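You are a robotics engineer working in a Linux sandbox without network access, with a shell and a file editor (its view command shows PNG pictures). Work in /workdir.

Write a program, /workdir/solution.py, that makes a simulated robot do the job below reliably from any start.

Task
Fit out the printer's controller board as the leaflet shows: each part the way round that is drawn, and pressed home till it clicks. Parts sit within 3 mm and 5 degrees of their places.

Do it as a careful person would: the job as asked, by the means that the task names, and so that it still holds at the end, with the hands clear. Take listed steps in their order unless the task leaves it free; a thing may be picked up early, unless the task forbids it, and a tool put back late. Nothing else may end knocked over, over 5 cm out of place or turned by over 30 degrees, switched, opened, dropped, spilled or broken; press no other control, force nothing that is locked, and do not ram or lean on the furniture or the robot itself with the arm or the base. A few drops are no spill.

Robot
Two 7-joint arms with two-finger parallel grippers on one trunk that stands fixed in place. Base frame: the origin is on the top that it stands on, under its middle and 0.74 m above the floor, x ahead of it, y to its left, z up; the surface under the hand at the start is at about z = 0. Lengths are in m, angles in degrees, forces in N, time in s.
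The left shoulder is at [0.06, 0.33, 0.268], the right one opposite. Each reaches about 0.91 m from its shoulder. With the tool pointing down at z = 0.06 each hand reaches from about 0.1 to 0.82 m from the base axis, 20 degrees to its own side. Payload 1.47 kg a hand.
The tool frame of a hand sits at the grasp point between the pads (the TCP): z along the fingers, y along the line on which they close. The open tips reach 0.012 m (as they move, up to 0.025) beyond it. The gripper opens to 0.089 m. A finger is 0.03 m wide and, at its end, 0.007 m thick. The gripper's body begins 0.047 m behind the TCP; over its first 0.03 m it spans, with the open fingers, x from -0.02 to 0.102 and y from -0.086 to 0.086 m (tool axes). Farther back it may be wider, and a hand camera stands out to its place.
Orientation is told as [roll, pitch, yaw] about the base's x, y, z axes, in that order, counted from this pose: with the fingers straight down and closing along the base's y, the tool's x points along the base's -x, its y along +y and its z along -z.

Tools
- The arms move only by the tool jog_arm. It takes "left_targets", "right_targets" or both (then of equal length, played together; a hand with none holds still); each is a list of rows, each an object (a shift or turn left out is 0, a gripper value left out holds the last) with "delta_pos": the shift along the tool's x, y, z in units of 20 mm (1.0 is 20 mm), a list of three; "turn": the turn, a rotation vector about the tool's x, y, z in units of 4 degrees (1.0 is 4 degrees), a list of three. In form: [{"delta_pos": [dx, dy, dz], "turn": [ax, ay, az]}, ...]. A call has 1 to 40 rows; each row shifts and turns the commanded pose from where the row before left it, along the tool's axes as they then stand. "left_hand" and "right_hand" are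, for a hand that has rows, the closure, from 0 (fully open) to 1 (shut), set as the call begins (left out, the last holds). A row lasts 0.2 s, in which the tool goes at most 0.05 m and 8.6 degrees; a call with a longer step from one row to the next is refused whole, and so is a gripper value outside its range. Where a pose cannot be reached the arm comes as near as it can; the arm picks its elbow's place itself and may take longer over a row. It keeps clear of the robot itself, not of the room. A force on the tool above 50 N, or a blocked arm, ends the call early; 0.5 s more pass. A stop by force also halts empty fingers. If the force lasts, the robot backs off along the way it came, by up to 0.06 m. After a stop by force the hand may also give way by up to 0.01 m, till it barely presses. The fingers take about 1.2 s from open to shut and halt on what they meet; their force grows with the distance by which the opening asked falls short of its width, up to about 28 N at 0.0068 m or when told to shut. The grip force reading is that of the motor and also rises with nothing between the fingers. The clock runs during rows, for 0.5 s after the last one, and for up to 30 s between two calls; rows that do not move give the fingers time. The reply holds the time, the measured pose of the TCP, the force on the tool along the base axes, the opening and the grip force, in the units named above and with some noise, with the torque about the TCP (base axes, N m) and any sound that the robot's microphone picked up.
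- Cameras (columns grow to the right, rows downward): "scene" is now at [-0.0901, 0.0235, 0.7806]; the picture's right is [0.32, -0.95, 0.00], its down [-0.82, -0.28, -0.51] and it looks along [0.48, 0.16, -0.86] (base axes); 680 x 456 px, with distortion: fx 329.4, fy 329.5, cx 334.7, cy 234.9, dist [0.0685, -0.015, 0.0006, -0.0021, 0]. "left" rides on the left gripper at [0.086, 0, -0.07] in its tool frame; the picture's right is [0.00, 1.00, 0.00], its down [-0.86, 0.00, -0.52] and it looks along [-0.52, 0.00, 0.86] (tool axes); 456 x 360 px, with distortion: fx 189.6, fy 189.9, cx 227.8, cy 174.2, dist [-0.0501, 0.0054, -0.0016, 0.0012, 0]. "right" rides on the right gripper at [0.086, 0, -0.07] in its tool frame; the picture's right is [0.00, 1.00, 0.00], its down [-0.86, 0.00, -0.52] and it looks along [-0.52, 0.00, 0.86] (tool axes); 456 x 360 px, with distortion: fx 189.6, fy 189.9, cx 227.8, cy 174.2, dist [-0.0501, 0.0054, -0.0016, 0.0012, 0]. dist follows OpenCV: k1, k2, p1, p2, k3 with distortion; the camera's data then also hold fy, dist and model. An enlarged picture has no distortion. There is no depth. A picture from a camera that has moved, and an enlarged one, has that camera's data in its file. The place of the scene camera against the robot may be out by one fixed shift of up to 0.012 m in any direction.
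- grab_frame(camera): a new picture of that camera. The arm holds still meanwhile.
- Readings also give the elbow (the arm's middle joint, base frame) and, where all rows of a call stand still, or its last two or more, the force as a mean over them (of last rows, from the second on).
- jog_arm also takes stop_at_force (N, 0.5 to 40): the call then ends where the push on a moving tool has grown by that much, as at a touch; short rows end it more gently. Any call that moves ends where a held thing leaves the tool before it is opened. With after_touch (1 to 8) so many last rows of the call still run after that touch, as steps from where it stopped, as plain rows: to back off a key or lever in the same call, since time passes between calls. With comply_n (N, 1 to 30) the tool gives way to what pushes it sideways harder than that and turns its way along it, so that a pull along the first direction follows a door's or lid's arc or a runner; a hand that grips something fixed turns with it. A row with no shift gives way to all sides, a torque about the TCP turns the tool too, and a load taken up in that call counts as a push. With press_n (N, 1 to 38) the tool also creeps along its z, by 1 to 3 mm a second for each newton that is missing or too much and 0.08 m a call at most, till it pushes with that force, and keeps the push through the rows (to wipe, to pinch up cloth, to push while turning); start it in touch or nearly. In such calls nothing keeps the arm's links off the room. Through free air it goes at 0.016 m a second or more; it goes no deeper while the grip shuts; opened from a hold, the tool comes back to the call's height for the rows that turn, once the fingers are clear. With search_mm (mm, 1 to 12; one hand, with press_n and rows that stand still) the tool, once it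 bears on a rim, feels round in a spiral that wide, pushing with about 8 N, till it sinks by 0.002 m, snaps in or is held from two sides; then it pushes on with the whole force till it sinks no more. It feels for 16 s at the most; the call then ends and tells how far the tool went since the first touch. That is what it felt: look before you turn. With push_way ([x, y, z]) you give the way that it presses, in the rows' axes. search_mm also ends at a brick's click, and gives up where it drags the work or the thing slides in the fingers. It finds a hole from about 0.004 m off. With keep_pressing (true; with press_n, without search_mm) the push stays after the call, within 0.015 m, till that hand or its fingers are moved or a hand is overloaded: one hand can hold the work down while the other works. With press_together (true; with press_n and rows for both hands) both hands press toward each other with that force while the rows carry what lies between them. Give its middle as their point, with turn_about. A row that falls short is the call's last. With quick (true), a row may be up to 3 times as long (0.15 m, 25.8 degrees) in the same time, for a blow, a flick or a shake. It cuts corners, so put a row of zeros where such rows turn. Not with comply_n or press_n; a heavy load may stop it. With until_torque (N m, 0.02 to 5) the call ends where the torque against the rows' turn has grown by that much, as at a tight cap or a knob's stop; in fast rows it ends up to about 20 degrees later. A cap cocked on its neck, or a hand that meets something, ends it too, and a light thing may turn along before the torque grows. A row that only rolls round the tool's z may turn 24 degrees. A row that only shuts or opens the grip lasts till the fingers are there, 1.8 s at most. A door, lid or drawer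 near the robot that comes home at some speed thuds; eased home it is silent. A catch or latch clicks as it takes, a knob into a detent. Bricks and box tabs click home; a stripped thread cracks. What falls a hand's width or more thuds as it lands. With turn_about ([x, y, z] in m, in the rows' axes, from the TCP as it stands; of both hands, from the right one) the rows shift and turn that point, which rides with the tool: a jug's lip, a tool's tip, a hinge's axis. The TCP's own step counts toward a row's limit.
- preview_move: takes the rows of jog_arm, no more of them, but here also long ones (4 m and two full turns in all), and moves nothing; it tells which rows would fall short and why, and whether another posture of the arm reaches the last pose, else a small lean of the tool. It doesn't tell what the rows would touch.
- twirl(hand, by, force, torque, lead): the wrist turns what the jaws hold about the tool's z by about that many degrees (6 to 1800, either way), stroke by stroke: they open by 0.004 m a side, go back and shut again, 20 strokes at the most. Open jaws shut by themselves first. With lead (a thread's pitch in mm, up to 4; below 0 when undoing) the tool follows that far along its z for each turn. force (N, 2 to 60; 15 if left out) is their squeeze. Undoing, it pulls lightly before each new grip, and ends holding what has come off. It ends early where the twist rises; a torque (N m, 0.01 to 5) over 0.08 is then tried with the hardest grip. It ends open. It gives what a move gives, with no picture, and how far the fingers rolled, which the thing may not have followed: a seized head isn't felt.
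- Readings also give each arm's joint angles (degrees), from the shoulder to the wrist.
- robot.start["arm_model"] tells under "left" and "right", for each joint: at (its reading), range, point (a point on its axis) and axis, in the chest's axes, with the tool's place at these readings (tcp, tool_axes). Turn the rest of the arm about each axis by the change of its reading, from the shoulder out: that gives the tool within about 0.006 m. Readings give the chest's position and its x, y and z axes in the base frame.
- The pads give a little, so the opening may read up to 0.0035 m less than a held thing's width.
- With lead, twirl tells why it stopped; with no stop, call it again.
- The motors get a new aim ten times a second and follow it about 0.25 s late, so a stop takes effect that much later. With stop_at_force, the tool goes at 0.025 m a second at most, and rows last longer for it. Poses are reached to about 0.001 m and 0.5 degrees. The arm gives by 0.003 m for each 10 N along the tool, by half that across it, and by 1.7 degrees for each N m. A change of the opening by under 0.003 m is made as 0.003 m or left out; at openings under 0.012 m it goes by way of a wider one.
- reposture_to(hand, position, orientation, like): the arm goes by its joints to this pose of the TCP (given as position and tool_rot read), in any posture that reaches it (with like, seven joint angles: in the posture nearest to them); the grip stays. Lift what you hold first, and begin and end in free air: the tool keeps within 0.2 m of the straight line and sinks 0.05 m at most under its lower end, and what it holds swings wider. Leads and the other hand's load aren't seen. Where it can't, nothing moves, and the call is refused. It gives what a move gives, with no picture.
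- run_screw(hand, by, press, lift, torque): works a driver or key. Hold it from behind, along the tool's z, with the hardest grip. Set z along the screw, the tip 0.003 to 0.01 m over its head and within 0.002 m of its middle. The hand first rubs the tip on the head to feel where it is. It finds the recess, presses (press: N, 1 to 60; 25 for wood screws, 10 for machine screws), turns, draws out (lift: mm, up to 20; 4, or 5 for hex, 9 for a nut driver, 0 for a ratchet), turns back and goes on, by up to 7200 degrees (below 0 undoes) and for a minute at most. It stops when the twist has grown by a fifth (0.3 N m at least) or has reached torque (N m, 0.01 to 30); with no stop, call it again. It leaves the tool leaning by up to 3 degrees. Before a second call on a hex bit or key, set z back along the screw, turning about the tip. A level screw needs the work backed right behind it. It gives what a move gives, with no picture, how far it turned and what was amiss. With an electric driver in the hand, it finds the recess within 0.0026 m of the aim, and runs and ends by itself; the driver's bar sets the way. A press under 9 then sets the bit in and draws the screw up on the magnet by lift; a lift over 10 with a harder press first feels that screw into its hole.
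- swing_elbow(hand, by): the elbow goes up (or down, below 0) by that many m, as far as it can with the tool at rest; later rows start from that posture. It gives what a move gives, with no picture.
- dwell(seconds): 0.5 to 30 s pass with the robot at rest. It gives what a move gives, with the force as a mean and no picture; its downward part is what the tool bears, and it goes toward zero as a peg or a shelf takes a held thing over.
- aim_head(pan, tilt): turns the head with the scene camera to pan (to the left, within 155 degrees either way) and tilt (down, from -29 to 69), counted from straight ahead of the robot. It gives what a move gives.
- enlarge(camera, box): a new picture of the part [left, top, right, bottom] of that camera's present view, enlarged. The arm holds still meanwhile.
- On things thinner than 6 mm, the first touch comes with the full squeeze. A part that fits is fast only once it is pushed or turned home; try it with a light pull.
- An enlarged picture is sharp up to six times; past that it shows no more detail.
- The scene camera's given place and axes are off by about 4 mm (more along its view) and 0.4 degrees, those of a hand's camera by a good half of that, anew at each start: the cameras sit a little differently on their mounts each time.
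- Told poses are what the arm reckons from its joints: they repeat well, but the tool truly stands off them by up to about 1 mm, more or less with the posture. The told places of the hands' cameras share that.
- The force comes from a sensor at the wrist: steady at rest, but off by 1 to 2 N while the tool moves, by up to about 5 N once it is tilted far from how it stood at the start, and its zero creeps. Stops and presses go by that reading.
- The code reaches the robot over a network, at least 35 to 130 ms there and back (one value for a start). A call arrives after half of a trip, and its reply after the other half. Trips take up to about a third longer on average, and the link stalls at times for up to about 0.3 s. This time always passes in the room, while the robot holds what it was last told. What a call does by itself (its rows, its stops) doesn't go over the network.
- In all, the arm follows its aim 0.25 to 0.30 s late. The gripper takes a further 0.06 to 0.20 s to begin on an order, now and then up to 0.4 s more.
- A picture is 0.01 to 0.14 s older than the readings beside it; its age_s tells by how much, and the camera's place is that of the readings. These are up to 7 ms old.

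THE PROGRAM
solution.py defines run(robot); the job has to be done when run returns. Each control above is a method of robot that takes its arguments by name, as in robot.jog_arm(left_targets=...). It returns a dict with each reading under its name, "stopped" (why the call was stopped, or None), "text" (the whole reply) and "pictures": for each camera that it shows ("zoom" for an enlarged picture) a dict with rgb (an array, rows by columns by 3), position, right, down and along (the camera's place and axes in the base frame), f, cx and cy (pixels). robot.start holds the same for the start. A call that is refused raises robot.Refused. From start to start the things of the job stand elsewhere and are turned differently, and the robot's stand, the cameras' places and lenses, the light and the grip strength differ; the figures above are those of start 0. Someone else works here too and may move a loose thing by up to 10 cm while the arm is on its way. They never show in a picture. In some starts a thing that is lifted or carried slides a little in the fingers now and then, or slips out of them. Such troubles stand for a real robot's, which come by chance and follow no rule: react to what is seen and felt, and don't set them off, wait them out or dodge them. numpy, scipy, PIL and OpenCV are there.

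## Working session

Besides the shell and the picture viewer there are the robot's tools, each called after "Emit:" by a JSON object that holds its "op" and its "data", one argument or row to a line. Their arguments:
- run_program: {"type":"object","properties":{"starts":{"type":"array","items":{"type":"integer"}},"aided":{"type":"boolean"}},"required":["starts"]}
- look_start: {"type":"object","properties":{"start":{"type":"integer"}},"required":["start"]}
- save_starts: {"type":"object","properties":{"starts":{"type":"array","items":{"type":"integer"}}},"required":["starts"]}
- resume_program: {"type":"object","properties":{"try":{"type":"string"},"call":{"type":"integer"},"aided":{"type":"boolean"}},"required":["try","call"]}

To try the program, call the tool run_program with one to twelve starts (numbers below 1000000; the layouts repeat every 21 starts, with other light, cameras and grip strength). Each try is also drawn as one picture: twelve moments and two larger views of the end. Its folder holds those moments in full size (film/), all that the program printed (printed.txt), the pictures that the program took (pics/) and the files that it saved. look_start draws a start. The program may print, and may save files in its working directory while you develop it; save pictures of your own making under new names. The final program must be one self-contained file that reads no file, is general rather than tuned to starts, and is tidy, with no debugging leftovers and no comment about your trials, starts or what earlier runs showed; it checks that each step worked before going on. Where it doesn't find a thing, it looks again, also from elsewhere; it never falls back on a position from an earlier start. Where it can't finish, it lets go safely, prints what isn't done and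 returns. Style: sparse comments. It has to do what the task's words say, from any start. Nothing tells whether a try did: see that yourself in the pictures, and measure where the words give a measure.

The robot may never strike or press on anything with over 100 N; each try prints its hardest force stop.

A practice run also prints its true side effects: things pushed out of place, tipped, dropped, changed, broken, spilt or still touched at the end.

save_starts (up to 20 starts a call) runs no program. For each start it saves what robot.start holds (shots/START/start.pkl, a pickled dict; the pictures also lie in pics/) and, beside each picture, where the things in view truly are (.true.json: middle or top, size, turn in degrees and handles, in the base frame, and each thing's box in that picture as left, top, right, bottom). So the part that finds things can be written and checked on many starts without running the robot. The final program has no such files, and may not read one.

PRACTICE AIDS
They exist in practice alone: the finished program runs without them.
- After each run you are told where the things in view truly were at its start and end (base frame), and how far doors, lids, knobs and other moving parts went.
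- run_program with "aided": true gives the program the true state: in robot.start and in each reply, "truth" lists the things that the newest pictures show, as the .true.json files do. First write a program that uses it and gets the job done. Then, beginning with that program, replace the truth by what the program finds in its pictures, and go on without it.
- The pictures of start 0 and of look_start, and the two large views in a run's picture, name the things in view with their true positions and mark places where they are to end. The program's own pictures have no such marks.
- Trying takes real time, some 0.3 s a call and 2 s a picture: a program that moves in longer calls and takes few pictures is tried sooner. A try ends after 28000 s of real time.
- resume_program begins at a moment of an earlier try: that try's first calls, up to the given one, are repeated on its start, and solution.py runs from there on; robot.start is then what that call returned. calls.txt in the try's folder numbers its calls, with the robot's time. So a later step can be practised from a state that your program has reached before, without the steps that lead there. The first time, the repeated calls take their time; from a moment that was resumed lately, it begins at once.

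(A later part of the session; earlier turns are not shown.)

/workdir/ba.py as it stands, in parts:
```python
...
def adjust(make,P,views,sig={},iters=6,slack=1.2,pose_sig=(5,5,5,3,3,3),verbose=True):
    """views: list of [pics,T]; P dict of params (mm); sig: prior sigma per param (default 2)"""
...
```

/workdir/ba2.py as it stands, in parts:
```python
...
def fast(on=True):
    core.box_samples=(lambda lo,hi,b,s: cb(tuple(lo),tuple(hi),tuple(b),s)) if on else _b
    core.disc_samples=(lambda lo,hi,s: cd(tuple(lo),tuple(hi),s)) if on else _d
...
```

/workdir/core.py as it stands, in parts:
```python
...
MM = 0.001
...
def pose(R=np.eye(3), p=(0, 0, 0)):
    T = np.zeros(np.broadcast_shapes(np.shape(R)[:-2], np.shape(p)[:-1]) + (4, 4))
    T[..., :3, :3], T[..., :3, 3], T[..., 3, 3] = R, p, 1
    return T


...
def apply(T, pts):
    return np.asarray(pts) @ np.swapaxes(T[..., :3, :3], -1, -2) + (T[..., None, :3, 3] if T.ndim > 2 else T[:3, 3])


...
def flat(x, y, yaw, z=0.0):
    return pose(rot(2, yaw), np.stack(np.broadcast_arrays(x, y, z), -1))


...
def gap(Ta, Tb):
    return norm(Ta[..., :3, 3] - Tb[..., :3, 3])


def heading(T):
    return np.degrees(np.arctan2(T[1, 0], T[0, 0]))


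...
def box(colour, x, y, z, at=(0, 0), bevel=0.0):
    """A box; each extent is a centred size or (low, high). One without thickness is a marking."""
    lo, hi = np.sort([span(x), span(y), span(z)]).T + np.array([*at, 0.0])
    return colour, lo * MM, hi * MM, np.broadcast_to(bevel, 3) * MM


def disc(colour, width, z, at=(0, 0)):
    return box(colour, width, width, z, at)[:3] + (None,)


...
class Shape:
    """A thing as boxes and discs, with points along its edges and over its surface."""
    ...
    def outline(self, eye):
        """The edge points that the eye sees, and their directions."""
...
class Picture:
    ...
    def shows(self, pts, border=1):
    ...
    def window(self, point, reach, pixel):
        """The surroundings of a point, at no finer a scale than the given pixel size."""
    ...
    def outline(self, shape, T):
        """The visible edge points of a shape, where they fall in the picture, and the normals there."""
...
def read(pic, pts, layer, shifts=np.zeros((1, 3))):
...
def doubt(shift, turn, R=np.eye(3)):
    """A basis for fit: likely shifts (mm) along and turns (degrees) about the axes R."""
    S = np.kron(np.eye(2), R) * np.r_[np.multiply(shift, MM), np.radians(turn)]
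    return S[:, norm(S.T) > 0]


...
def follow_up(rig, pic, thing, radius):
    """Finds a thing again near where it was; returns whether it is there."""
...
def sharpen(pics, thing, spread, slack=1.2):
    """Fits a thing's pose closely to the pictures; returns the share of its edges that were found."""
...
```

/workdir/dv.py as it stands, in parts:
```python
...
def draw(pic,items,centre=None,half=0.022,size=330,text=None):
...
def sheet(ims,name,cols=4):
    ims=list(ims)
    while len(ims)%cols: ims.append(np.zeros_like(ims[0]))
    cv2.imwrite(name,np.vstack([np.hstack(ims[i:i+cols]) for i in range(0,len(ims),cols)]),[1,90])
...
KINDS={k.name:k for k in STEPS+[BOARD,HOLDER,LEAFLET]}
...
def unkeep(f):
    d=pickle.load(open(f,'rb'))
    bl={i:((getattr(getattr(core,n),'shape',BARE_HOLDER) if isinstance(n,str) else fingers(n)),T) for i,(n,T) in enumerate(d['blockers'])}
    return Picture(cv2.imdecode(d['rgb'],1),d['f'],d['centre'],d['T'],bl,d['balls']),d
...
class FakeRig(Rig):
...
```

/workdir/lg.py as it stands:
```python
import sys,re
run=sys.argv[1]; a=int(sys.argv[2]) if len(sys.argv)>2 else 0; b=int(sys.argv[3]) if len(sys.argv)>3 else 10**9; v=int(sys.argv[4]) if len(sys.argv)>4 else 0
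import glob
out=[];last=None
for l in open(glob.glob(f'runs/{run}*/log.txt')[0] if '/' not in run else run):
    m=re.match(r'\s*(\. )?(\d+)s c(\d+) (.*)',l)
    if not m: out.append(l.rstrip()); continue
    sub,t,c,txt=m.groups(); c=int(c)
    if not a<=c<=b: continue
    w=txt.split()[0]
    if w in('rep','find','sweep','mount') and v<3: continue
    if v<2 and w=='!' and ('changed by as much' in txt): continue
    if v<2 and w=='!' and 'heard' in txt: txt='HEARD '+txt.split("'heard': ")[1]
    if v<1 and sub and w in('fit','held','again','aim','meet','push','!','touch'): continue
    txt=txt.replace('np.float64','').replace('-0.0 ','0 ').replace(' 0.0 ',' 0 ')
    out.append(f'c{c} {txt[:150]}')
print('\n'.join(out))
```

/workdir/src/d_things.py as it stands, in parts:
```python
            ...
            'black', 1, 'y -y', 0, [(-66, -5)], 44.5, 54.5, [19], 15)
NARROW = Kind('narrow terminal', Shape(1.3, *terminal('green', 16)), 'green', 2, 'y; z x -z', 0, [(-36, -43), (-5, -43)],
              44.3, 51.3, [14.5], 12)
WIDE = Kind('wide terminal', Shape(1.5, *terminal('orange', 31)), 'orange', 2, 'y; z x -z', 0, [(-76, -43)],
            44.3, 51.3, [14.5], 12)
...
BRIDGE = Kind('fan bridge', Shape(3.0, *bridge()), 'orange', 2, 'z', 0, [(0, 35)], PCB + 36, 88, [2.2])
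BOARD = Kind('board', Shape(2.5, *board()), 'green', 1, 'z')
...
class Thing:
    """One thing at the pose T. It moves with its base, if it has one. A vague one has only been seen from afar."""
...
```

View /workdir/tmp/a.jpg

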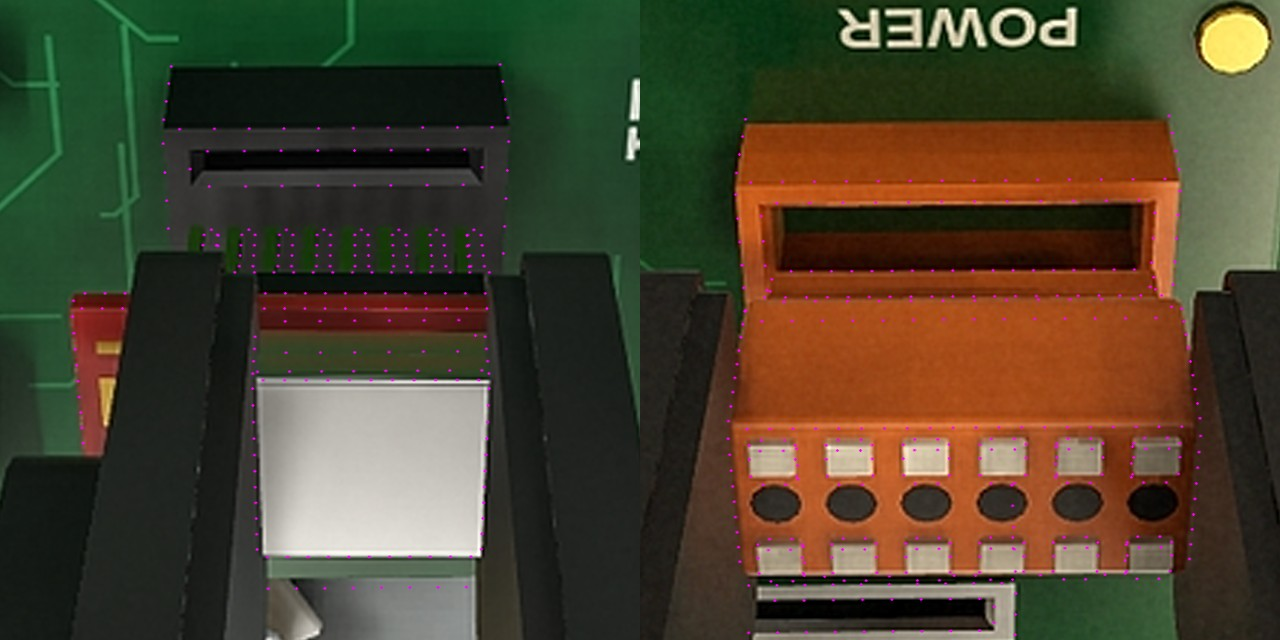

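```bash
cd /workdir && cat ba2.py | head -60; ls runs/019_start*/k*{pick,take,meet,seat}*.pkl | sed 's/.*k[0-9]*_//' | sort | uniq -c | tr '\n' ' '
```

```text
# dev: general bundle adjustment. scene(P) -> list of (pic, shape, T)
from dv import *
from ba import pts_of
import core,functools
_b,_d=core.box_samples,core.disc_samples
@functools.lru_cache(None)
def cb(lo,hi,b,s): e,f=_b(np.array(lo),np.array(hi),np.array(b),s); return e,f[:1]
@functools.lru_cache(None)
def cd(lo,hi,s): e,f=_d(np.array(lo),np.array(hi),s); return e,f[:1]
def fast(on=True):
    core.box_samples=(lambda lo,hi,b,s: cb(tuple(lo),tuple(hi),tuple(b),s)) if on else _b
    core.disc_samples=(lambda lo,hi,s: cd(tuple(lo),tuple(hi),s)) if on else _d
def tw(P,k,T=np.eye(4),right=False):
    D=pose(Rotation.from_rotvec(np.radians([P.get(k+a,0) for a in ('rx','ry','rz')])).as_matrix(),np.array([P.get(k+a,0) for a in ('x','y','z')])*MM)
    return T@D
def moved(pic,T): return Picture(pic.rgb,pic.f,pic.centre,T,pic.blockers)
def adjust2(scene,P,sig={},iters=7,slack=1.2,show=lambda k:True,dsig=2):
    fast(); P=dict(P); P0=dict(P); sg=lambda k: sig(k) if callable(sig) else sig.get(k,dsig)
    names=[k for k in P if sg(k)>0]; n=len(names)
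    def uvs(S): return [pic.project(apply(T,pts_of(sh,apply(inv(T),pic.eye))[0])) for pic,sh,T in S]
    for it in range(iters):
        S=scene(P); U=uvs(S); dU=[]
        for k in names:
            for h in (0.003,-0.003):
                U2=uvs(scene({**P,k:P[k]+h}))
                if all(len(a)==len(b) for a,b in zip(U,U2)): dU.append([np.clip((b-a)/h,-60,60) for a,b in zip(U,U2)]); break
            else: dU.append([0*a for a in U])
        H=np.zeros((n,n)); g=np.zeros(n); res=[]
        for i,(pic,sh,T) in enumerate(S):
            eye=apply(inv(T),pic.eye); p,keep,out=pts_of(sh,eye)
            keep[keep]=~sh.hides((p+3e-5*out)[keep],eye,sh.edges[keep,14]); W=apply(T,p)
            keep&=pic.shows(W)&pic.framed(W,6)
            if keep.sum()<3: continue
            uv=U[i][keep]; px=pic.pixel(W[keep].mean(0)); run=pic.project(W[keep]+sh.edges[keep,3:6]@T[:3,:3].T*1e-4)-uv; nr=unit(run)[:,::-1]*(1,-1)
            width=max(1.0,slack*MM*max(0.2,0.65**it)/px); miss,trust=nearest_edges(pic,uv,nr,width)
            J=np.stack([(d[i][keep]*nr).sum(1) for d in dU],1)
            w=trust/(1+(miss/width*1.5)**2)**2/(np.hypot(0.15*MM/px,0.6))**2*(norm(run)/1e-4*px>0.3)
            H+=(J.T*w)@J; g+=(J.T*w)@miss; res.append(miss[trust>0.4]*px)
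        for i,k in enumerate(names): H[i,i]+=1/sg(k)**2; g[i]-=(P[k]-P0[k])/sg(k)**2
        d=np.linalg.solve(H,g)
        for i,k in enumerate(names): P[k]+=d[i]
    C=np.sqrt(np.diag(np.linalg.inv(H))); res=np.concatenate(res); fast(False)
    print('median res mm %.3f'%(np.median(np.abs(res))*1e3),'|',', '.join(f'{k}={P[k]:.2f}'+('?' if C[i]>0.15 else '') for i,k in enumerate(names) if show(k)))
    return P
def overlay(pic,items,size=(456,360)):
    im=np.ascontiguousarray(pic.rgb[...,::-1]).copy()
    for sh,T in items:
        pts,uv,n,l=pic.outline(sh,T)
        for p in uv[pic.shows(pts)]: cv2.circle(im,tuple(np.round(p*16).astype(int)),12,(255,0,255),-1,cv2.LINE_AA,4)
    return cv2.resize(im,size)
      2 card.pkl       3 driver.pkl       2 fan_bridge.pkl       1 fuse.pkl       3 meet_driver.pkl       1 meet_fuse.pkl       2 meet_narrow_terminal.pkl       2 meet_relay.pkl       1 meet_wide_terminal.pkl       2 narrow_terminal.pkl      11 pillar.pkl       4 radio.pkl       3 relay.pkl       2 seat_card.pkl       3 seat_driver.pkl       2 seat_fan_bridge.pkl       1 seat_fuse.pkl       1 seat_narrow_terminal.pkl      11 seat_pillar.pkl       3 seat_radio.pkl       2 seat_relay.pkl       1 seat_wide_terminal.pkl       3 take_driver.pkl       1 take_fuse.pkl       2 take_narrow_terminal.pkl       2 take_relay.pkl       1 take_wide_terminal.pkl       1 wide_terminal.pkl 
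```

```bash
cd /workdir && cat > t20.py <<'E'
from dv import *
import sys
def load(f):
    pic,d=unkeep(f); tag=f.split('/k')[1][5:-4]; K=KINDS[tag.split('_',1)[1].replace('_',' ')]
    T=d['tool']@d['held'] if 'held' in d else d['T0']
    pic.blockers={k:v for k,v in pic.blockers.items() if not(v[0] is K.shape and gap(v[1],T)<0.01)}
    th=Thing(K,T)
    if 'held' in d: sharpen([pic],th,doubt((0.6,0.4,0.5),(1.5,3,1.5),d['tool'][:3,:3]))
    else: sharpen([pic],th,doubt((2,2,1),(1,1,3)))
    return pic,th,d
if __name__=='__main__':
    ims=[]
    for f in sys.argv[1:]:
        pic,th,d=load(f); ims.append(draw(pic,[(th.shape,th.T)],th.middle,th.shape.radius*1.05,420,f[9:-4]))
    sheet(ims,'tmp/a.jpg',3)
E
python t20.py $(for p in take_relay seat_relay take_fuse take_driver seat_driver seat_card take_narrow_terminal seat_pillar pick_pillar; do ls runs/019_start*/k*_$p.pkl | head -1; done)
```

```text
(no output)
```

View /workdir/tmp/a.jpg

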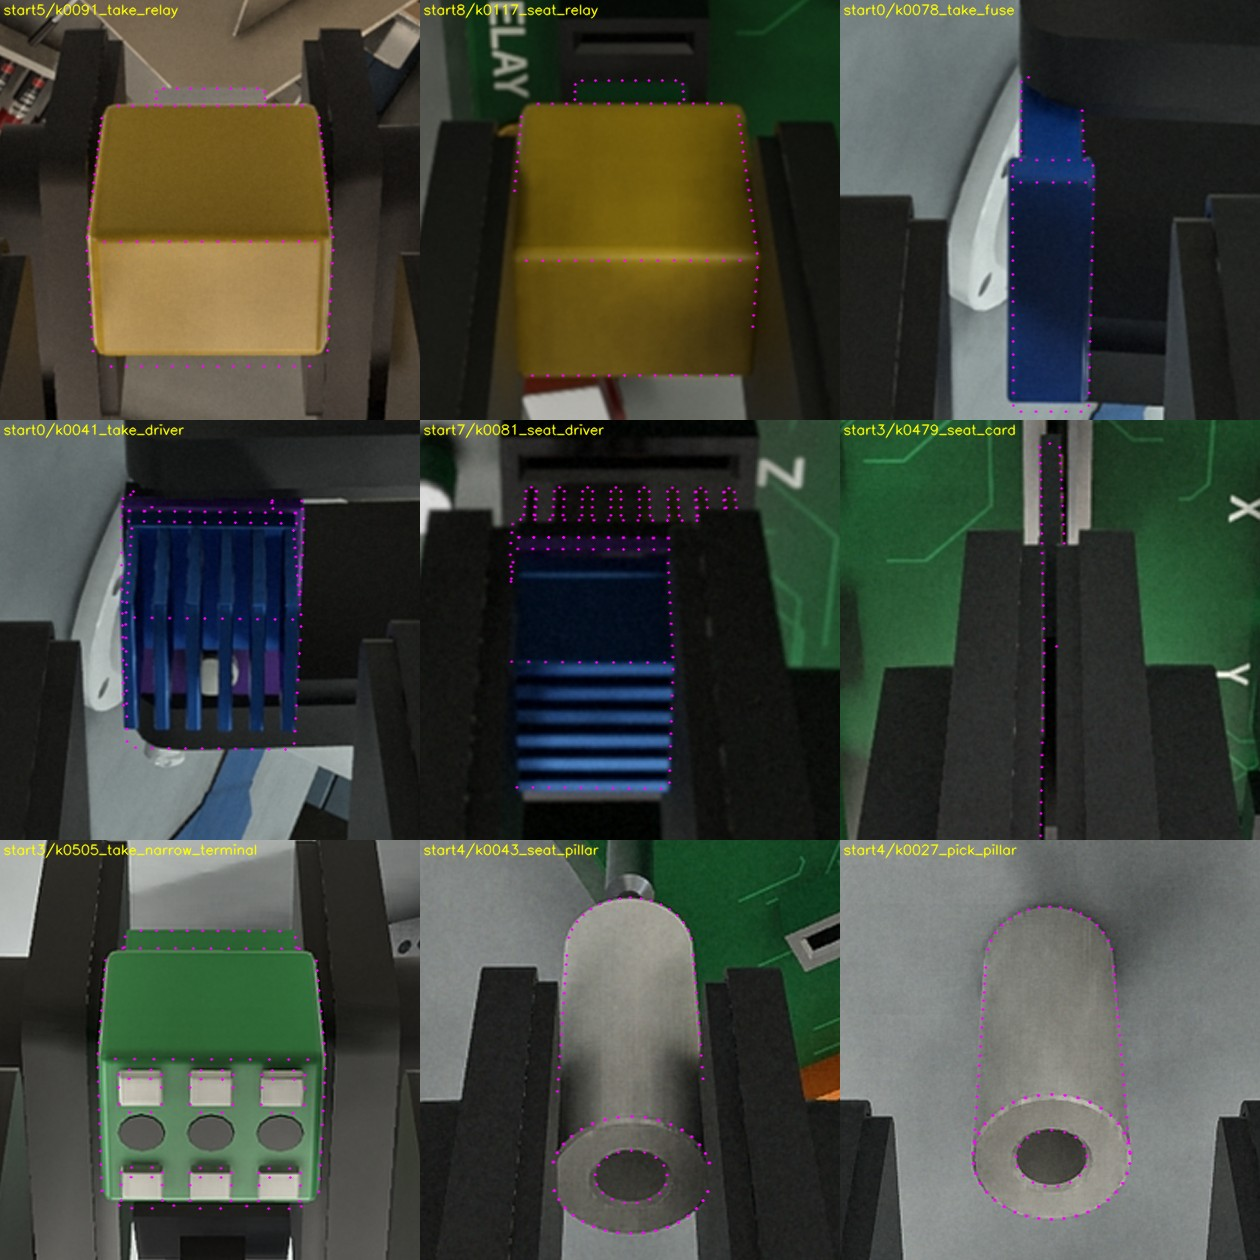

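```bash
cd /workdir && grep -h ' mount ' runs/01[4-9]*/log.txt | cut -d' ' -f4- | sort -u; grep -h 'meet \[' runs/019*/log.txt | cut -d'[' -f2; grep -h ' touch \[' runs/019*/log.txt | cut -c1-110; cat ba.py | head -20
```

```text
left [-2.0 -1.2 0.7 0.0 -0.0 -0.0] 0.88
left [-2.1 0.4 1.1 0.2 -0.0 0.0] 0.85
left [0.4 -0.0 -1.3 0.0 0.1 0.1] 0.92
left [1.1 -3.0 3.2 -0.0 0.1 0.3] 0.85
left [1.7 2.4 -4.9 0.1 0.1 0.0] 0.87
left [1.9 -1.2 -1.9 -0.1 0.1 0.0] 0.88
right [-0.8 -1.9 2.2 0.1 0.0 -0.2] 0.77
right [-0.8 2.2 0.7 -0.1 0.1 0.1] 0.77
right [-1.4 1.7 -3.0 -0.1 0.0 0.1] 0.90
right [-1.8 -0.6 3.6 -0.1 0.1 -0.1] 0.88
right [1.0 -0.0 -2.0 -0.2 -0.0 0.1] 0.94
right [1.6 1.1 -2.2 0.0 0.0 0.2] 0.83
1.4 -0.6 1.6 -2.3 -0.1 -0.2]
1.2 0.3 0.9 -0.5 0.2 0.6]
0.4 -0.2 -0.3 -3.1 0.1 -0.1]
-0.2 -0.3 0.8 -0.7 -0.0 0.0]
2.1 0.2 1.2 0.6 -0.1 0.3]
0.7 0.1 -1.2 -0.3 -0.2 0.6]
0.4 -0.2 -2.0 -0.3 0.8 0.1]
1.3 0.3 -1.7 0.3 -1.0 -0.0]
2.5 -0.3 0.0 0.2 1.4 -0.3]
    . 124s c66 touch [0.2 0.6 -0.3 0.2 0.0 0.0] -0.67 -0.12 [-0.5 -0.3 0.8]
    . 126s c76 touch [0.4 0.2 2.0 0.0 -0.2 -0.2] 1.46 0.01 [0.1 -0.7 0.3]
# dev: bundle adjustment of shape dimensions
from dv import *
def pts_of(sh,eye):
    e=sh.edges; view=unit(eye-e[:,:3])
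    a,b=(e[:,6:9]*view).sum(1),(e[:,9:12]*view).sum(1)
    keep=np.where(e[:,13]>0,a*b<0,np.maximum(a,b)>0.1)
    out,side=unit(e[:,6:9]+e[:,9:12]),unit(np.cross(e[:,3:6],view))
    pts=e[:,:3]+e[:,12:13]*np.where((a*b<0)[:,None],side*np.sign((side*out).sum(1))[:,None],out)
    return pts,keep,out
def adjust(make,P,views,sig={},iters=6,slack=1.2,pose_sig=(5,5,5,3,3,3),verbose=True):
    """views: list of [pics,T]; P dict of params (mm); sig: prior sigma per param (default 2)"""
    P=dict(P); P0=dict(P); names=[k for k in P if sig.get(k,2)>0]; n=len(names); V=len(views); T0=[v[1] for v in views]
    for it in range(iters):
        sh=make(P); ds=[]
        for k in names:
            for h in (0.003,-0.003):
                s2=make({**P,k:P[k]+h})
                if len(s2.edges)==len(sh.edges): ds.append((s2,h)); break
            else: ds.append((sh,1))
        H=np.zeros((n+6*V,)*2); g=np.zeros(n+6*V); res=[]
```

```bash
cd /workdir && sed -n 20,50p ba.py; cat > t21.py <<'E'
from dv import *
from ba import adjust
import ba2,sys
def views(K):
    V=[]; name=K.name.replace(' ','_')
    def cl(pic,T):
        pic.blockers={k:v for k,v in pic.blockers.items() if not(v[0] is K.shape and gap(v[1],T)<0.012)}; return pic
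    for f in sorted(glob.glob(f'runs/*/k*_pick_{name}.pkl')):
        if f<'runs/019': continue
        pic,d=unkeep(f); T=d['T0']
        if T[2,3]>0.03: continue
        pickle.dump(d['first'],open('tmp/f.pkl','wb')); first=unkeep('tmp/f.pkl')[0]
        th=Thing(K,T); pics=[cl(first,T),cl(pic,T)]
        if sharpen(pics,th,doubt((3,3,.5),(.7,.7,5)))>.6: V.append([pics,th.T])
    for f in sorted(glob.glob(f'runs/*/k*_take_{name}.pkl')):
        pic,d=unkeep(f); T=d['T0']; m=[g for g in sorted(glob.glob(f.split('/k')[0]+f'/k*_meet_{name}.pkl')) if g<f][-1]
        th=Thing(K,T); pics=[cl(unkeep(m)[0],T),cl(pic,T)]
        if sharpen(pics,th,doubt((1.5,)*3,(1.5,)*3))>.6: V.append([pics,th.T])
    if len(V)<12:
      for f in sorted(glob.glob(f'runs/*/k*_seat_{name}.pkl'))[:3]:
        pic,d=unkeep(f); T=d['tool']@d['held']; V.append([[cl(pic,T)],T])
    return [[[p.window(apply(T,K.shape.middle),K.shape.radius+.005,.12*MM) for p in ps],T] for ps,T in V[:24]]
def hd(g,pl=6,h=8.5,L=20.3,w=.9): return [box('gold',w,w,(0,pl),(x,(i-3.5)*2.54)) for x in(-g,g) for i in range(8)]+[box('black',2.5,L,(pl,h),(x,0)) for x in(-g,g)]
def term(c):
    return lambda P: Shape(1.3,box(c,P['fw'],P['fd'],(0,P['fh']),bevel=(.6,.6,0)),box(c,P['w'],P['d'],(P['fh'],P['h']),bevel=.6),*[box('metal',P['lw'],P['ld'],(P['h'],P['lh']),(x*P['pitch'],y*P['ly'])) for x in (np.arange(3)-1 if c=='green' else np.arange(6)-2.5) for y in(-1,1)])
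TP=dict(fd=7.8,fh=7,d=14,h=21,lw=3,ld=3,lh=22,pitch=5,ly=4.5)
M={'driver':(lambda P:Shape(1.3,*hd(P['g'],P['pl'],P['h'],P['L']),box('purple',P['w'],P['l'],(P['h'],P['t'])),box('blue',P['sw'],(P['s0'],P['s1']),(P['t'],P['H'])),disc('metal',P['td'],(P['t'],P['th']),(0,P['ty']))),dict(g=6.35,pl=6,h=8.5,L=20.3,w=15.2,l=20.3,t=10.1,sw=13.4,s0=-3.1,s1=9.9,H=23,td=4.4,th=12.3,ty=-6.5)),
'radio':(lambda P:Shape(1.3,*hd(P['g'],P['pl'],P['h'],P['L']),box('red',P['w'],(P['p0'],P['p1']),(P['h'],P['t'])),box('metal',P['sw'],(P['s0'],P['s1']),(P['t'],P['H']))),dict(g=7.6,pl=6,h=8.5,L=20.3,w=18,p0=-16,p1=12,t=10.1,sw=14.5,s0=-4.5,s1=10,H=15)),
'narrow terminal':(term('green'),dict(TP,fw=13.6,w=16)),'wide terminal':(term('orange'),dict(TP,fw=28.6,w=31)),
'fuse':(lambda P:Shape(1.1,box('blue',P['t'],P['w'],(P['b'],P['c'])),box('blue',P['T'],P['W'],(P['c'],P['H'])),*[box('metal',.8,P['bw'],(0,P['b']),(0,y*P['by'])) for y in(-1,1)]),dict(t=4,w=18,b=6.5,c=16.5,T=5,W=19.1,H=18.8,bw=5.2,by=4.6)),
'relay':(lambda P:Shape(1.5,box('yellow',P['t'],P['w'],(P['b'],P['H']),bevel=1),*[box('metal',.8,P['bw'],(0,P['b']),(x*P['bx'],0)) for x in(-1,1)]),dict(t=16,w=23,b=7,H=31,bw=12,bx=5)),
'pillar':(lambda P:Shape(1.2,disc('metal',P['d'],(0,P['H'])),disc('black',P['i'],(P['H']+.05,)*2)),dict(d=14.6,H=36,i=6.6))}
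if __name__=='__main__':
  for n in sys.argv[1:]:
    K=KINDS[n]; V=views(K); mk_,P=M[n]
    if n=='radio':
        for v in V: v[1]=v[1]@pose(p=(0,-.001,0))
    ba2.fast(); print(n,len(V),end=' '); P=adjust(mk_,P,V,iters=7,slack=0.9); ba2.fast(False)
    sh=mk_(P); sheet([draw(v[0][-1],[(sh,v[1])],None,sh.radius*1.05,320) for v in V[:8]],f'tmp/ba_{n[:4]}.jpg',4)
E
export OMP_NUM_THREADS=1; (python t21.py driver radio fuse > tmp/o1.txt 2>&1 & python t21.py 'narrow terminal' 'wide terminal' relay pillar > tmp/o2.txt 2>&1; wait); cat tmp/o1.txt tmp/o2.txt
```

```text
        H=np.zeros((n+6*V,)*2); g=np.zeros(n+6*V); res=[]
        for vi,(pics,T) in enumerate(views):
            eye=apply(inv(T),pics[0].eye); p,keep,out=pts_of(sh,eye)
            keep[keep]=~sh.hides((p+3e-5*out)[keep],eye,sh.edges[keep,14])
            dP=np.stack([(pts_of(s2,eye)[0]-p)[keep]/h@T[:3,:3].T for s2,h in ds],2)
            W=apply(T,p[keep]); D=sh.edges[keep,3:6]@T[:3,:3].T; mid=apply(T,sh.middle)
            for pic in pics:
                ok=pic.shows(W)&pic.framed(W,8)
                if ok.sum()<3: continue
                uv=pic.project(W[ok]); run=pic.project(W[ok]+D[ok]*1e-4)-uv; nr=unit(run)[:,::-1]*(1,-1)
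                width=max(1.0,slack*MM*max(0.25,0.65**it)/pic.pixel(mid))
                miss,trust=nearest_edges(pic,uv,nr,width); depth=(W[ok]-pic.eye)@pic.T[:3,2]
                pull=np.c_[nr,-((uv-pic.centre)*nr).sum(1)/pic.f]@pic.T[:3,:3].T
                J=np.zeros((ok.sum(),n+6*V)); J[:,:n]=np.einsum('ni,nik->nk',pull,dP[ok]); J[:,n+6*vi:n+6*vi+6]=np.c_[pull,np.cross(W[ok]-mid,pull)]
                w=trust/(1+(miss/width*1.5)**2)**2/(0.2*MM)**2*(norm(run)/1e-4*pic.pixel(mid)>0.3); m=miss*depth/pic.f
                H+=(J.T*w)@J; g+=(J.T*w)@m; res.append(m[trust>0.4])
            ps=np.r_[np.array(pose_sig[:3])*MM,np.radians(pose_sig[3:])]
            off=np.r_[mid-apply(T0[vi],sh.middle),Rotation.from_matrix(T[:3,:3]@T0[vi][:3,:3].T).as_rotvec()]
            sl=np.arange(n+6*vi,n+6*vi+6); H[sl,sl]+=1/ps**2; g[sl]-=off/ps**2
        for i,k in enumerate(names):
            s=sig.get(k,2); H[i,i]+=1/s**2; g[i]-=(P[k]-P0[k])/s**2
        d=np.linalg.solve(H,g)
        for i,k in enumerate(names): P[k]+=d[i]
        for vi,v in enumerate(views):
            st=d[n+6*vi:n+6*vi+6]; mid=apply(v[1],sh.middle); R=Rotation.from_rotvec(st[3:]).as_matrix(); v[1]=pose(R,mid+st[:3]-R@mid)@v[1]
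    C=np.sqrt(np.diag(np.linalg.inv(H))); res=np.concatenate(res)
    if verbose: print('median res mm %.3f'%(np.median(np.abs(res))*1e3),'|',', '.join(f'{k}={P[k]:.2f}'+('?' if C[i]>0.15 else '') for i,k in enumerate(names)))
    return P
driver 9 median res mm 0.076 | g=6.27, pl=6.16, h=8.47, L=20.22, w=15.22, l=20.46, t=10.22, sw=13.78, s0=-3.09, s1=9.89, H=23.04, td=4.31, th=11.84, ty=-7.03
radio 6 median res mm 0.061 | g=7.66, pl=6.53, h=8.77, L=20.27, w=17.82, p0=-16.12, p1=11.93, t=10.31, sw=14.56, s0=-4.56, s1=10.32, H=15.26
fuse 3 median res mm 0.041 | t=3.97, w=18.52, b=6.35, c=16.23?, T=5.41, W=19.15, H=18.51, bw=5.20, by=4.66
narrow terminal 5 median res mm 0.060 | fd=8.17, fh=7.52, d=13.94, h=21.43, lw=3.04, ld=2.60, lh=22.22, pitch=5.08, ly=4.41, fw=13.93, w=16.12
wide terminal 2 median res mm 0.056 | fd=7.12?, fh=7.95?, d=14.13, h=21.75?, lw=2.92, ld=2.70, lh=22.45?, pitch=5.06, ly=4.47, fw=29.06?, w=31.12
relay 7 median res mm 0.076 | t=15.20, w=23.01, b=6.61, H=30.67, bw=12.10, bx=4.87
pillar 7 median res mm 0.068 | d=15.03, H=35.04?, i=6.53
```

```bash
cd /workdir && ls tmp | grep -i 'leaf\|lf\|mos' | head; ls runs/019_start4/k*bridge*; python - <<'E'
from dv import *
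ims=[]
for f in sorted(glob.glob('runs/019_start4/k*_[ps]*_fan_bridge.pkl'))[:3]:
    pic,d=unkeep(f); T=d['tool']@d['held'] if 'held' in d else d['T0']; pic.blockers={k:v for k,v in pic.blockers.items() if v[0] is not BRIDGE.shape}
    ims.append(draw(pic,[(BRIDGE.shape,T)],None,0.105,900)[150:650])
cv2.imwrite('tmp/a.jpg',np.vstack(ims))
E
```

```text
mos0.jpg
mos1.jpg
mos11.jpg
mos12.jpg
mos13.jpg
mos14.jpg
mos18.jpg
mos19.jpg
mos2.jpg
mos4.jpg
runs/019_start4/k0364_pick_fan_bridge.pkl
runs/019_start4/k0370_held_fan_bridge.pkl
runs/019_start4/k0372_held_fan_bridge.pkl
runs/019_start4/k0375_held_fan_bridge.pkl
runs/019_start4/k0375_seat_fan_bridge.pkl
runs/019_start4/k0395_pick_fan_bridge.pkl
runs/019_start4/k0402_held_fan_bridge.pkl
runs/019_start4/k0404_held_fan_bridge.pkl
runs/019_start4/k0407_held_fan_bridge.pkl
runs/019_start4/k0410_held_fan_bridge.pkl
runs/019_start4/k0413_held_fan_bridge.pkl
runs/019_start4/k0413_seat_fan_bridge.pkl
```

View /workdir/tmp/a.jpg

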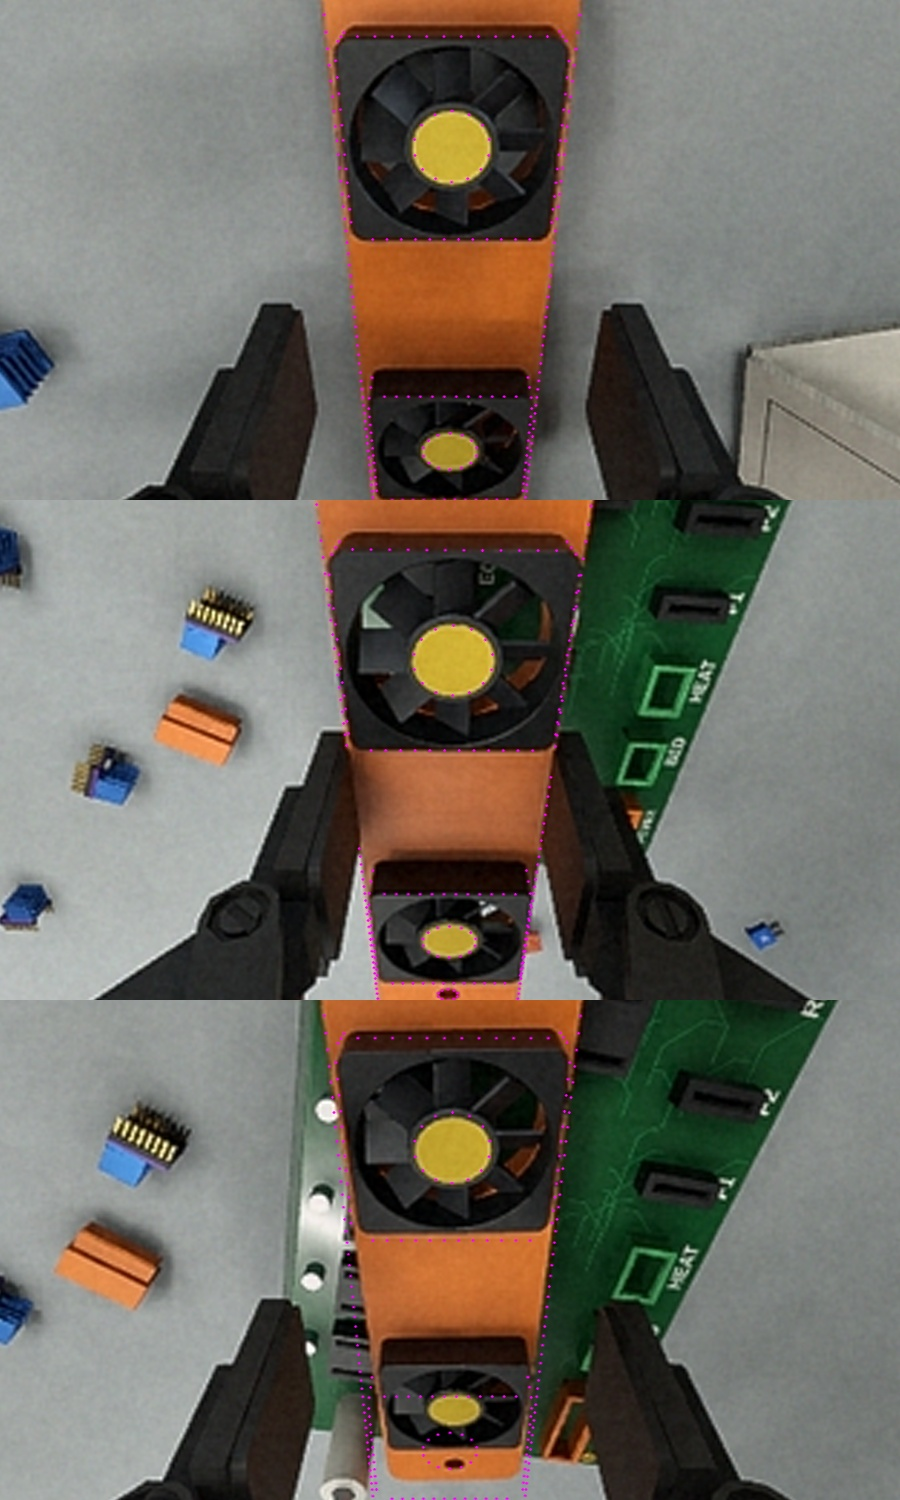

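```bash
cd /workdir && python lg.py 019_start4 368 500 1 | grep -v 'again\|held\|fit '
```

```text
c368 shut left fan bridge 45.50 for 46.00 F [27.8] [-0.1 0.3 0.4] [0.1 -0.1 -0.2 0.1 -0.1 -0.2]
c378 aim [-1.1 0 -0.1 0 0.4 0.0]
c379 touch fan bridge left [0.6 0 -11.2 -0.2 0 0.1] travel 11.00 [-0.1 0.1 0.8] 0
c380 searched [5.9 1.8 -5.6 0.2 -1.4 -0.1] [0.3 0.5 0.8] 0
c381 push 10 [1.1 -0.1 10.0] 0.00 0
c382 push 17 [-1.8 -0.9 18.6] -0.10 0
c383 in fan bridge left [6.1 1.3 -7.1 0.3 -1.5 -0.1] 0
c388 proud fan bridge -4.44 False [0.1 -0.1 4.4 0.2 0.2 -0.1]
c389 TROUBLE the fan bridge does not click home
c390 way fan bridge [507.1 285.1 84.6] left open 58.00 46.00 tilt 0.38
c400 shut left fan bridge 44.80 for 46.00 F [27.0] [-0.8 0.5 0.1] [-0.4 -0.3 -0.1 0.3 -0.1 -0.3]
c416 aim [0.4 0.8 -0.4 0.2 0 -0.0]
c417 touch fan bridge left [-0.5 -0.2 -2.8 0.3 0 -0.0] travel 11.00 [0.4 -0.3 1.7] 0
c418 push 10 [0.2 0.8 10.8] -0.10 0
c419 push 17 [-0.8 -1.0 17.4] -0.30 0
c420 in fan bridge left [-0.2 -0.9 -4.0 -0.3 0 0.2] 0
c425 proud fan bridge 4.54 True [0.4 -0.5 -4.5 0.2 -0.1 -0.1]
c426 push 16 [1.3 0 16.0] -0.30 0
c427 push 24 [0.1 -0.5 25.9] -0.50 0
c428 HEARD 'snap'}
c428 push 31 [-0.7 1.3 29.4] -1.10 1
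c429 pressed fan bridge 5.74 1
c431 FITTED fan bridge [] [514.1 287.3 84.1] -29.20
c431 END real 1865
```

```bash
cd /workdir && python - <<'E'
from dv import *
ims=[]
for f in ['runs/019_start7/k0079_board.pkl','runs/019_start4/'+sorted(x.split('/')[-1] for x in glob.glob('runs/019_start4/k*_board.pkl'))[2]]:
    pic,d=unkeep(f); pic.blockers={k:v for k,v in pic.blockers.items() if v[0] is not BOARD.shape}
    b=Thing(BOARD,d['T0']); rig=FakeRig(); follow_up(rig,pic,b,0.025); sharpen([pic],b,doubt((3,3,1),(.3,.3,2))); print(pic.rgb.shape,b.T[:3,3]*1000,b.T[2,:2]*57)
    im=cv2.resize(pic.rgb[...,::-1],None,fx=2.5,fy=2.5,interpolation=cv2.INTER_CUBIC); pts,uv,n,l=pic.outline(BOARD.shape,b.T)
    for p in (uv[pic.shows(pts)]+.5)*2.5-.5: cv2.circle(im,tuple(np.round(p*16).astype(int)),14,(255,0,255),-1,cv2.LINE_AA,4)
    ims.append(im[:760])
cv2.imwrite('tmp/a.jpg',np.vstack(ims))
E
```

```text
(360, 456, 3) [364.31705432 241.69469999  -2.06977899] [ 0.18293353 -1.32267863]
(360, 456, 3) [412.85498945 218.99613373  -5.33270593] [ 0.18937392 -0.04057481]
```

View /workdir/tmp/a.jpg

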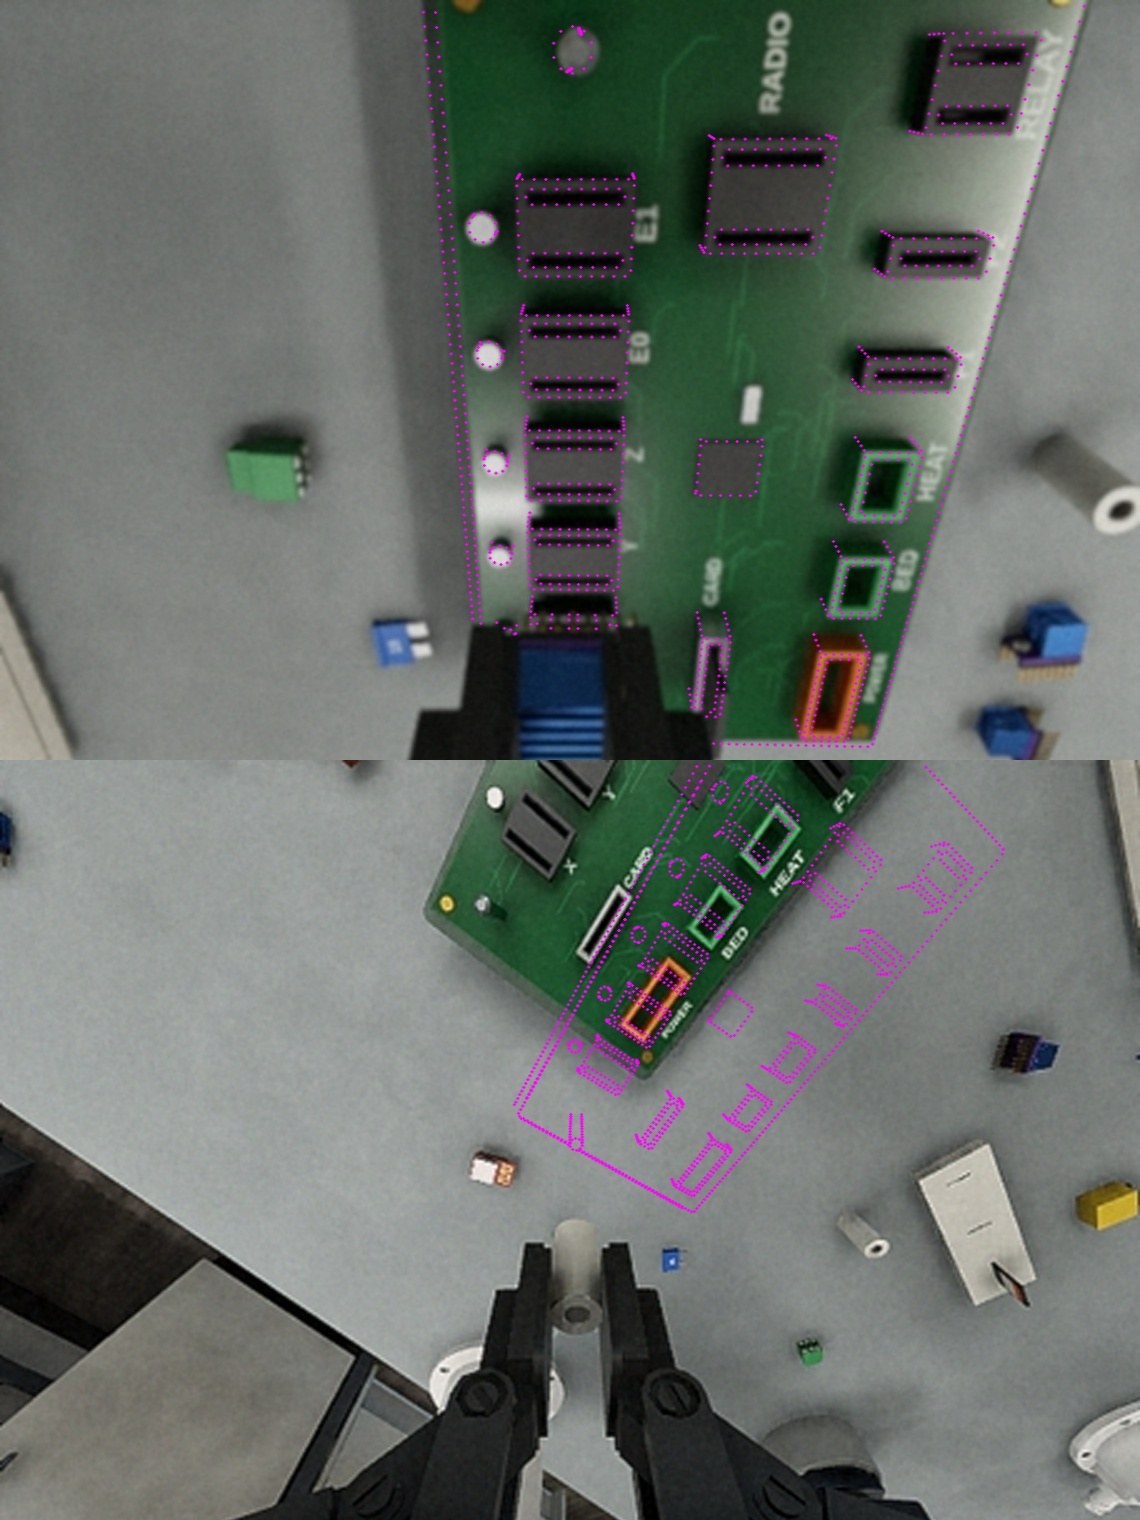

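```bash
cd /workdir && cat > t22.py <<'E'
from dv import *
from ba import adjust
import ba2,sys
def sock(c,at,size,top,mouth,P,slots=(0,)): return [box(c,*size,(P,top),at)]+[box('black',*mouth,(top+.02,)*2,(at[0]+x,at[1])) for x in slots]
def mkb(P):
    p=P['P']; s=[box('metal',P['bl'],P['bw'],(0,29.5)),box('metal',P['cl'],P['cw'],(29.5,P['ch']),bevel=(0,0,6)),box('lacquer',P['L'],P['W'],(p-1.6,p)),box('black',P['chip'],P['chip'],(p,P['chiph']),(P['chipx'],P['chipy']))]
    for i in range(-2,3):
        s+=sock('black',(i*P['pitch'],P['dy']),(P['dw'],P['dl']),P['dt'],(P['dm'],P['dn']),p,(-P['dg'],P['dg'])); s.append(disc('metal',P['capd'],(p,P['caph']),(i*P['pitch']+P['capx'],P['capy'])))
    s+=sock('black',(P['rx'],P['ry']),(P['rw'],P['dl']),P['dt'],(P['dm'],P['dn']),p,(-P['rg'],P['rg']))
    s+=sock('metal',(P['cx'],P['cy']),(P['cl2'],P['cw2']),P['ct'],(P['cm'],P['cn']),p)
    s+=sock('orange',(P['ox'],P['ty']),(P['ol'],P['tw']),P['tt'],(P['om'],P['tn']),p)
    for x in('g1','g2'): s+=sock('green',(P[x],P['ty']),(P['gl'],P['tw']),P['tt'],(P['gm'],P['tn']),p)
    for x in('f1','f2'): s+=sock('black',(P[x],P['fy']),(P['fw'],P['fl']),P['ft'],(P['fm'],P['fn']),p)
    s+=sock('black',(P['yx'],P['fy']),(P['yw'],P['yl']),P['yt'],(P['fm'],P['yn']),p,(-P['yg'],P['yg']))
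    return Shape(3.5,*s,*[disc('black',P['pd'],(p,P['ph']),(x*P['px'],P['py'])) for x in(-1,1)])
P=dict(P=41,bl=208,bw=122,cl=220,cw=134,ch=32,L=212,W=126,chip=15.6,chiph=43.3,chipx=-4,chipy=-5,pitch=28,dy=35,dw=19.4,dl=24.3,dt=50.8,dm=3,dn=20.7,dg=6.35,capd=6,caph=48.8,capx=0,capy=55,rx=62,ry=-5,rw=21.9,rg=7.6,cx=-66,cy=-5,cl2=29.7,cw2=7.9,ct=54.5,cm=25.9,cn=4.1,ox=-76,ty=-43,ol=34.6,tw=13.8,tt=51.3,om=30.9,tn=9.8,g1=-36,g2=-5,gl=19.5,gm=15.8,f1=24,f2=50,fy=-43,fw=8.1,fl=20.9,ft=50.7,fm=3,fn=16.6,yx=82,yw=16.8,yl=17.7,yt=50.7,yn=14,yg=5,pd=6,ph=86.5,px=88,py=35)
def level(T): return flat(T[0,3],T[1,3],heading(T))
def pairs(runs='019'):
    out=[]
    for f in sorted(glob.glob(f'runs/{runs}*/k*_seat_*.pkl')):
        g=[g for g in sorted(glob.glob(f.split('/k')[0]+'/k*_board.pkl')) if g<f][-1]
        (w,_),(c,d)=unkeep(g),unkeep(f)
        for p in(w,c): p.blockers={k:v for k,v in p.blockers.items() if v[0] is not BOARD.shape}
        out.append((f,w,c,d))
    return out
if __name__=='__main__':
    V=[]; N=[]; cnt={}
    for f,w,c,d in pairs():
        k=f.split('/')[1]+f.split('seat_')[1]; cnt[k]=cnt.get(k,0)+1
        if cnt[k]>2: continue
        b=Thing(BOARD,d['T0']); sharpen([w,c],b,doubt((3,3,1),(.3,.3,2))); V+=[[[w],b.T.copy()],[[c],b.T.copy()]] if 'sep' in sys.argv else [[[w,c],b.T]]; N.append(f[9:-4])
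    ba2.fast()
    import ba
    src=open('ba.py').read().replace("T0=[v[1] for v in views]","T0=[flat(v[1][0,3],v[1][1,3],heading(v[1])) for v in views]"); exec(src)
    P=adjust(mkb,P,V,sig=dict(dy=0.01,capx=1),iters=7,slack=1.0,pose_sig=(5,5,.04,.012,.012,3) if 'tight' in sys.argv else (5,5,.15,.05,.05,3))
    for n,v in zip(N,V): print(n,(v[1][2,3]*1000).round(1),(v[1][2,:2]*57.3).round(2),end=' | ')
E
export OMP_NUM_THREADS=1; (python t22.py > tmp/o1.txt 2>&1 & python t22.py tight > tmp/o2.txt 2>&1; wait); cat tmp/o1.txt; echo; head -1 tmp/o2.txt
```

```text
median res mm 0.189 | P=41.18, bl=208.76, bw=121.92, cl=219.69, cw=132.68, ch=33.46, L=211.23, W=125.27, chip=15.48, chiph=43.44, chipx=-4.06, chipy=-4.75, pitch=27.86, dy=35.07, dw=19.38, dl=24.12, dt=50.17, dm=2.70, dn=20.34, dg=6.33, capd=6.27, caph=47.74, capx=-0.08, capy=55.08, rx=61.68, ry=-4.65, rw=21.80, rg=7.56, cx=-65.62, cy=-4.70, cl2=29.64, cw2=7.95, ct=53.90, cm=25.35?, cn=3.48, ox=-75.66, ty=-42.47, ol=35.05, tw=13.72, tt=50.88, om=29.63, tn=8.94, g1=-35.85, g2=-4.98, gl=19.58, gm=15.04, f1=23.91, f2=49.76, fy=-42.46, fw=8.10, fl=21.02, ft=50.13, fm=2.68, fn=16.26, yx=81.64, yw=16.55, yl=17.56, yt=50.02, yn=13.79, yg=5.00, pd=5.65, ph=86.05, px=87.55, py=35.15
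start0/k0089_seat_fuse 0.1 [0.08 0.03] | start3/k0059_seat_radio 0.3 [0.03 0.05] | start3/k0068_seat_radio 0.5 [0.11 0.13] | start3/k0479_seat_card -0.1 [0.04 0.09] | start4/k0043_seat_pillar 0.6 [-0.05 -0.08] | start4/k0073_seat_pillar -0.5 [-0.03 -0.02] | start4/k0375_seat_fan_bridge -0.5 [-0.    0.05] | start4/k0413_seat_fan_bridge -0.5 [0.23 0.16] | start5/k0052_seat_wide_terminal 0.4 [-0.03  0.06] | start5/k0153_seat_pillar 0.5 [ 0.09 -0.21] | start5/k0209_seat_pillar 0.2 [ 0.15 -0.1 ] | start7/k0042_seat_card -0.0 [-0.22 -0.03] | start7/k0081_seat_driver -0.6 [ 0.03 -0.17] | start7/k0094_seat_driver 0.1 [-0.05 -0.18] | start8/k0053_seat_narrow_terminal 0.0 [-0.04  0.12] | start8/k0117_seat_relay -0.2 [ 0.08 -0.08] | start8/k0137_seat_relay 0.9 [ 0.01 -0.07] | 
median res mm 0.193 | P=41.39, bl=208.87, bw=120.73, cl=219.77, cw=132.57, ch=33.81, L=211.22, W=125.20, chip=15.49, chiph=43.49, chipx=-4.07, chipy=-4.72, pitch=27.86, dy=35.07, dw=19.38, dl=24.11, dt=50.31, dm=2.69, dn=20.34, dg=6.34, capd=6.27, caph=47.87, capx=-0.08, capy=55.11, rx=61.67, ry=-4.64, rw=21.81, rg=7.55, cx=-65.63, cy=-4.68, cl2=29.62, cw2=7.91, ct=53.97, cm=25.37?, cn=3.48, ox=-75.60, ty=-42.47, ol=34.98, tw=13.76, tt=50.88, om=29.89, tn=8.97, g1=-35.83, g2=-4.96, gl=19.56, gm=15.30, f1=23.92, f2=49.77, fy=-42.45, fw=8.11, fl=20.96, ft=50.22, fm=2.65, fn=16.37, yx=81.60, yw=16.54, yl=17.57, yt=50.30, yn=13.81, yg=5.01, pd=5.66, ph=86.14, px=87.60, py=35.17
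```

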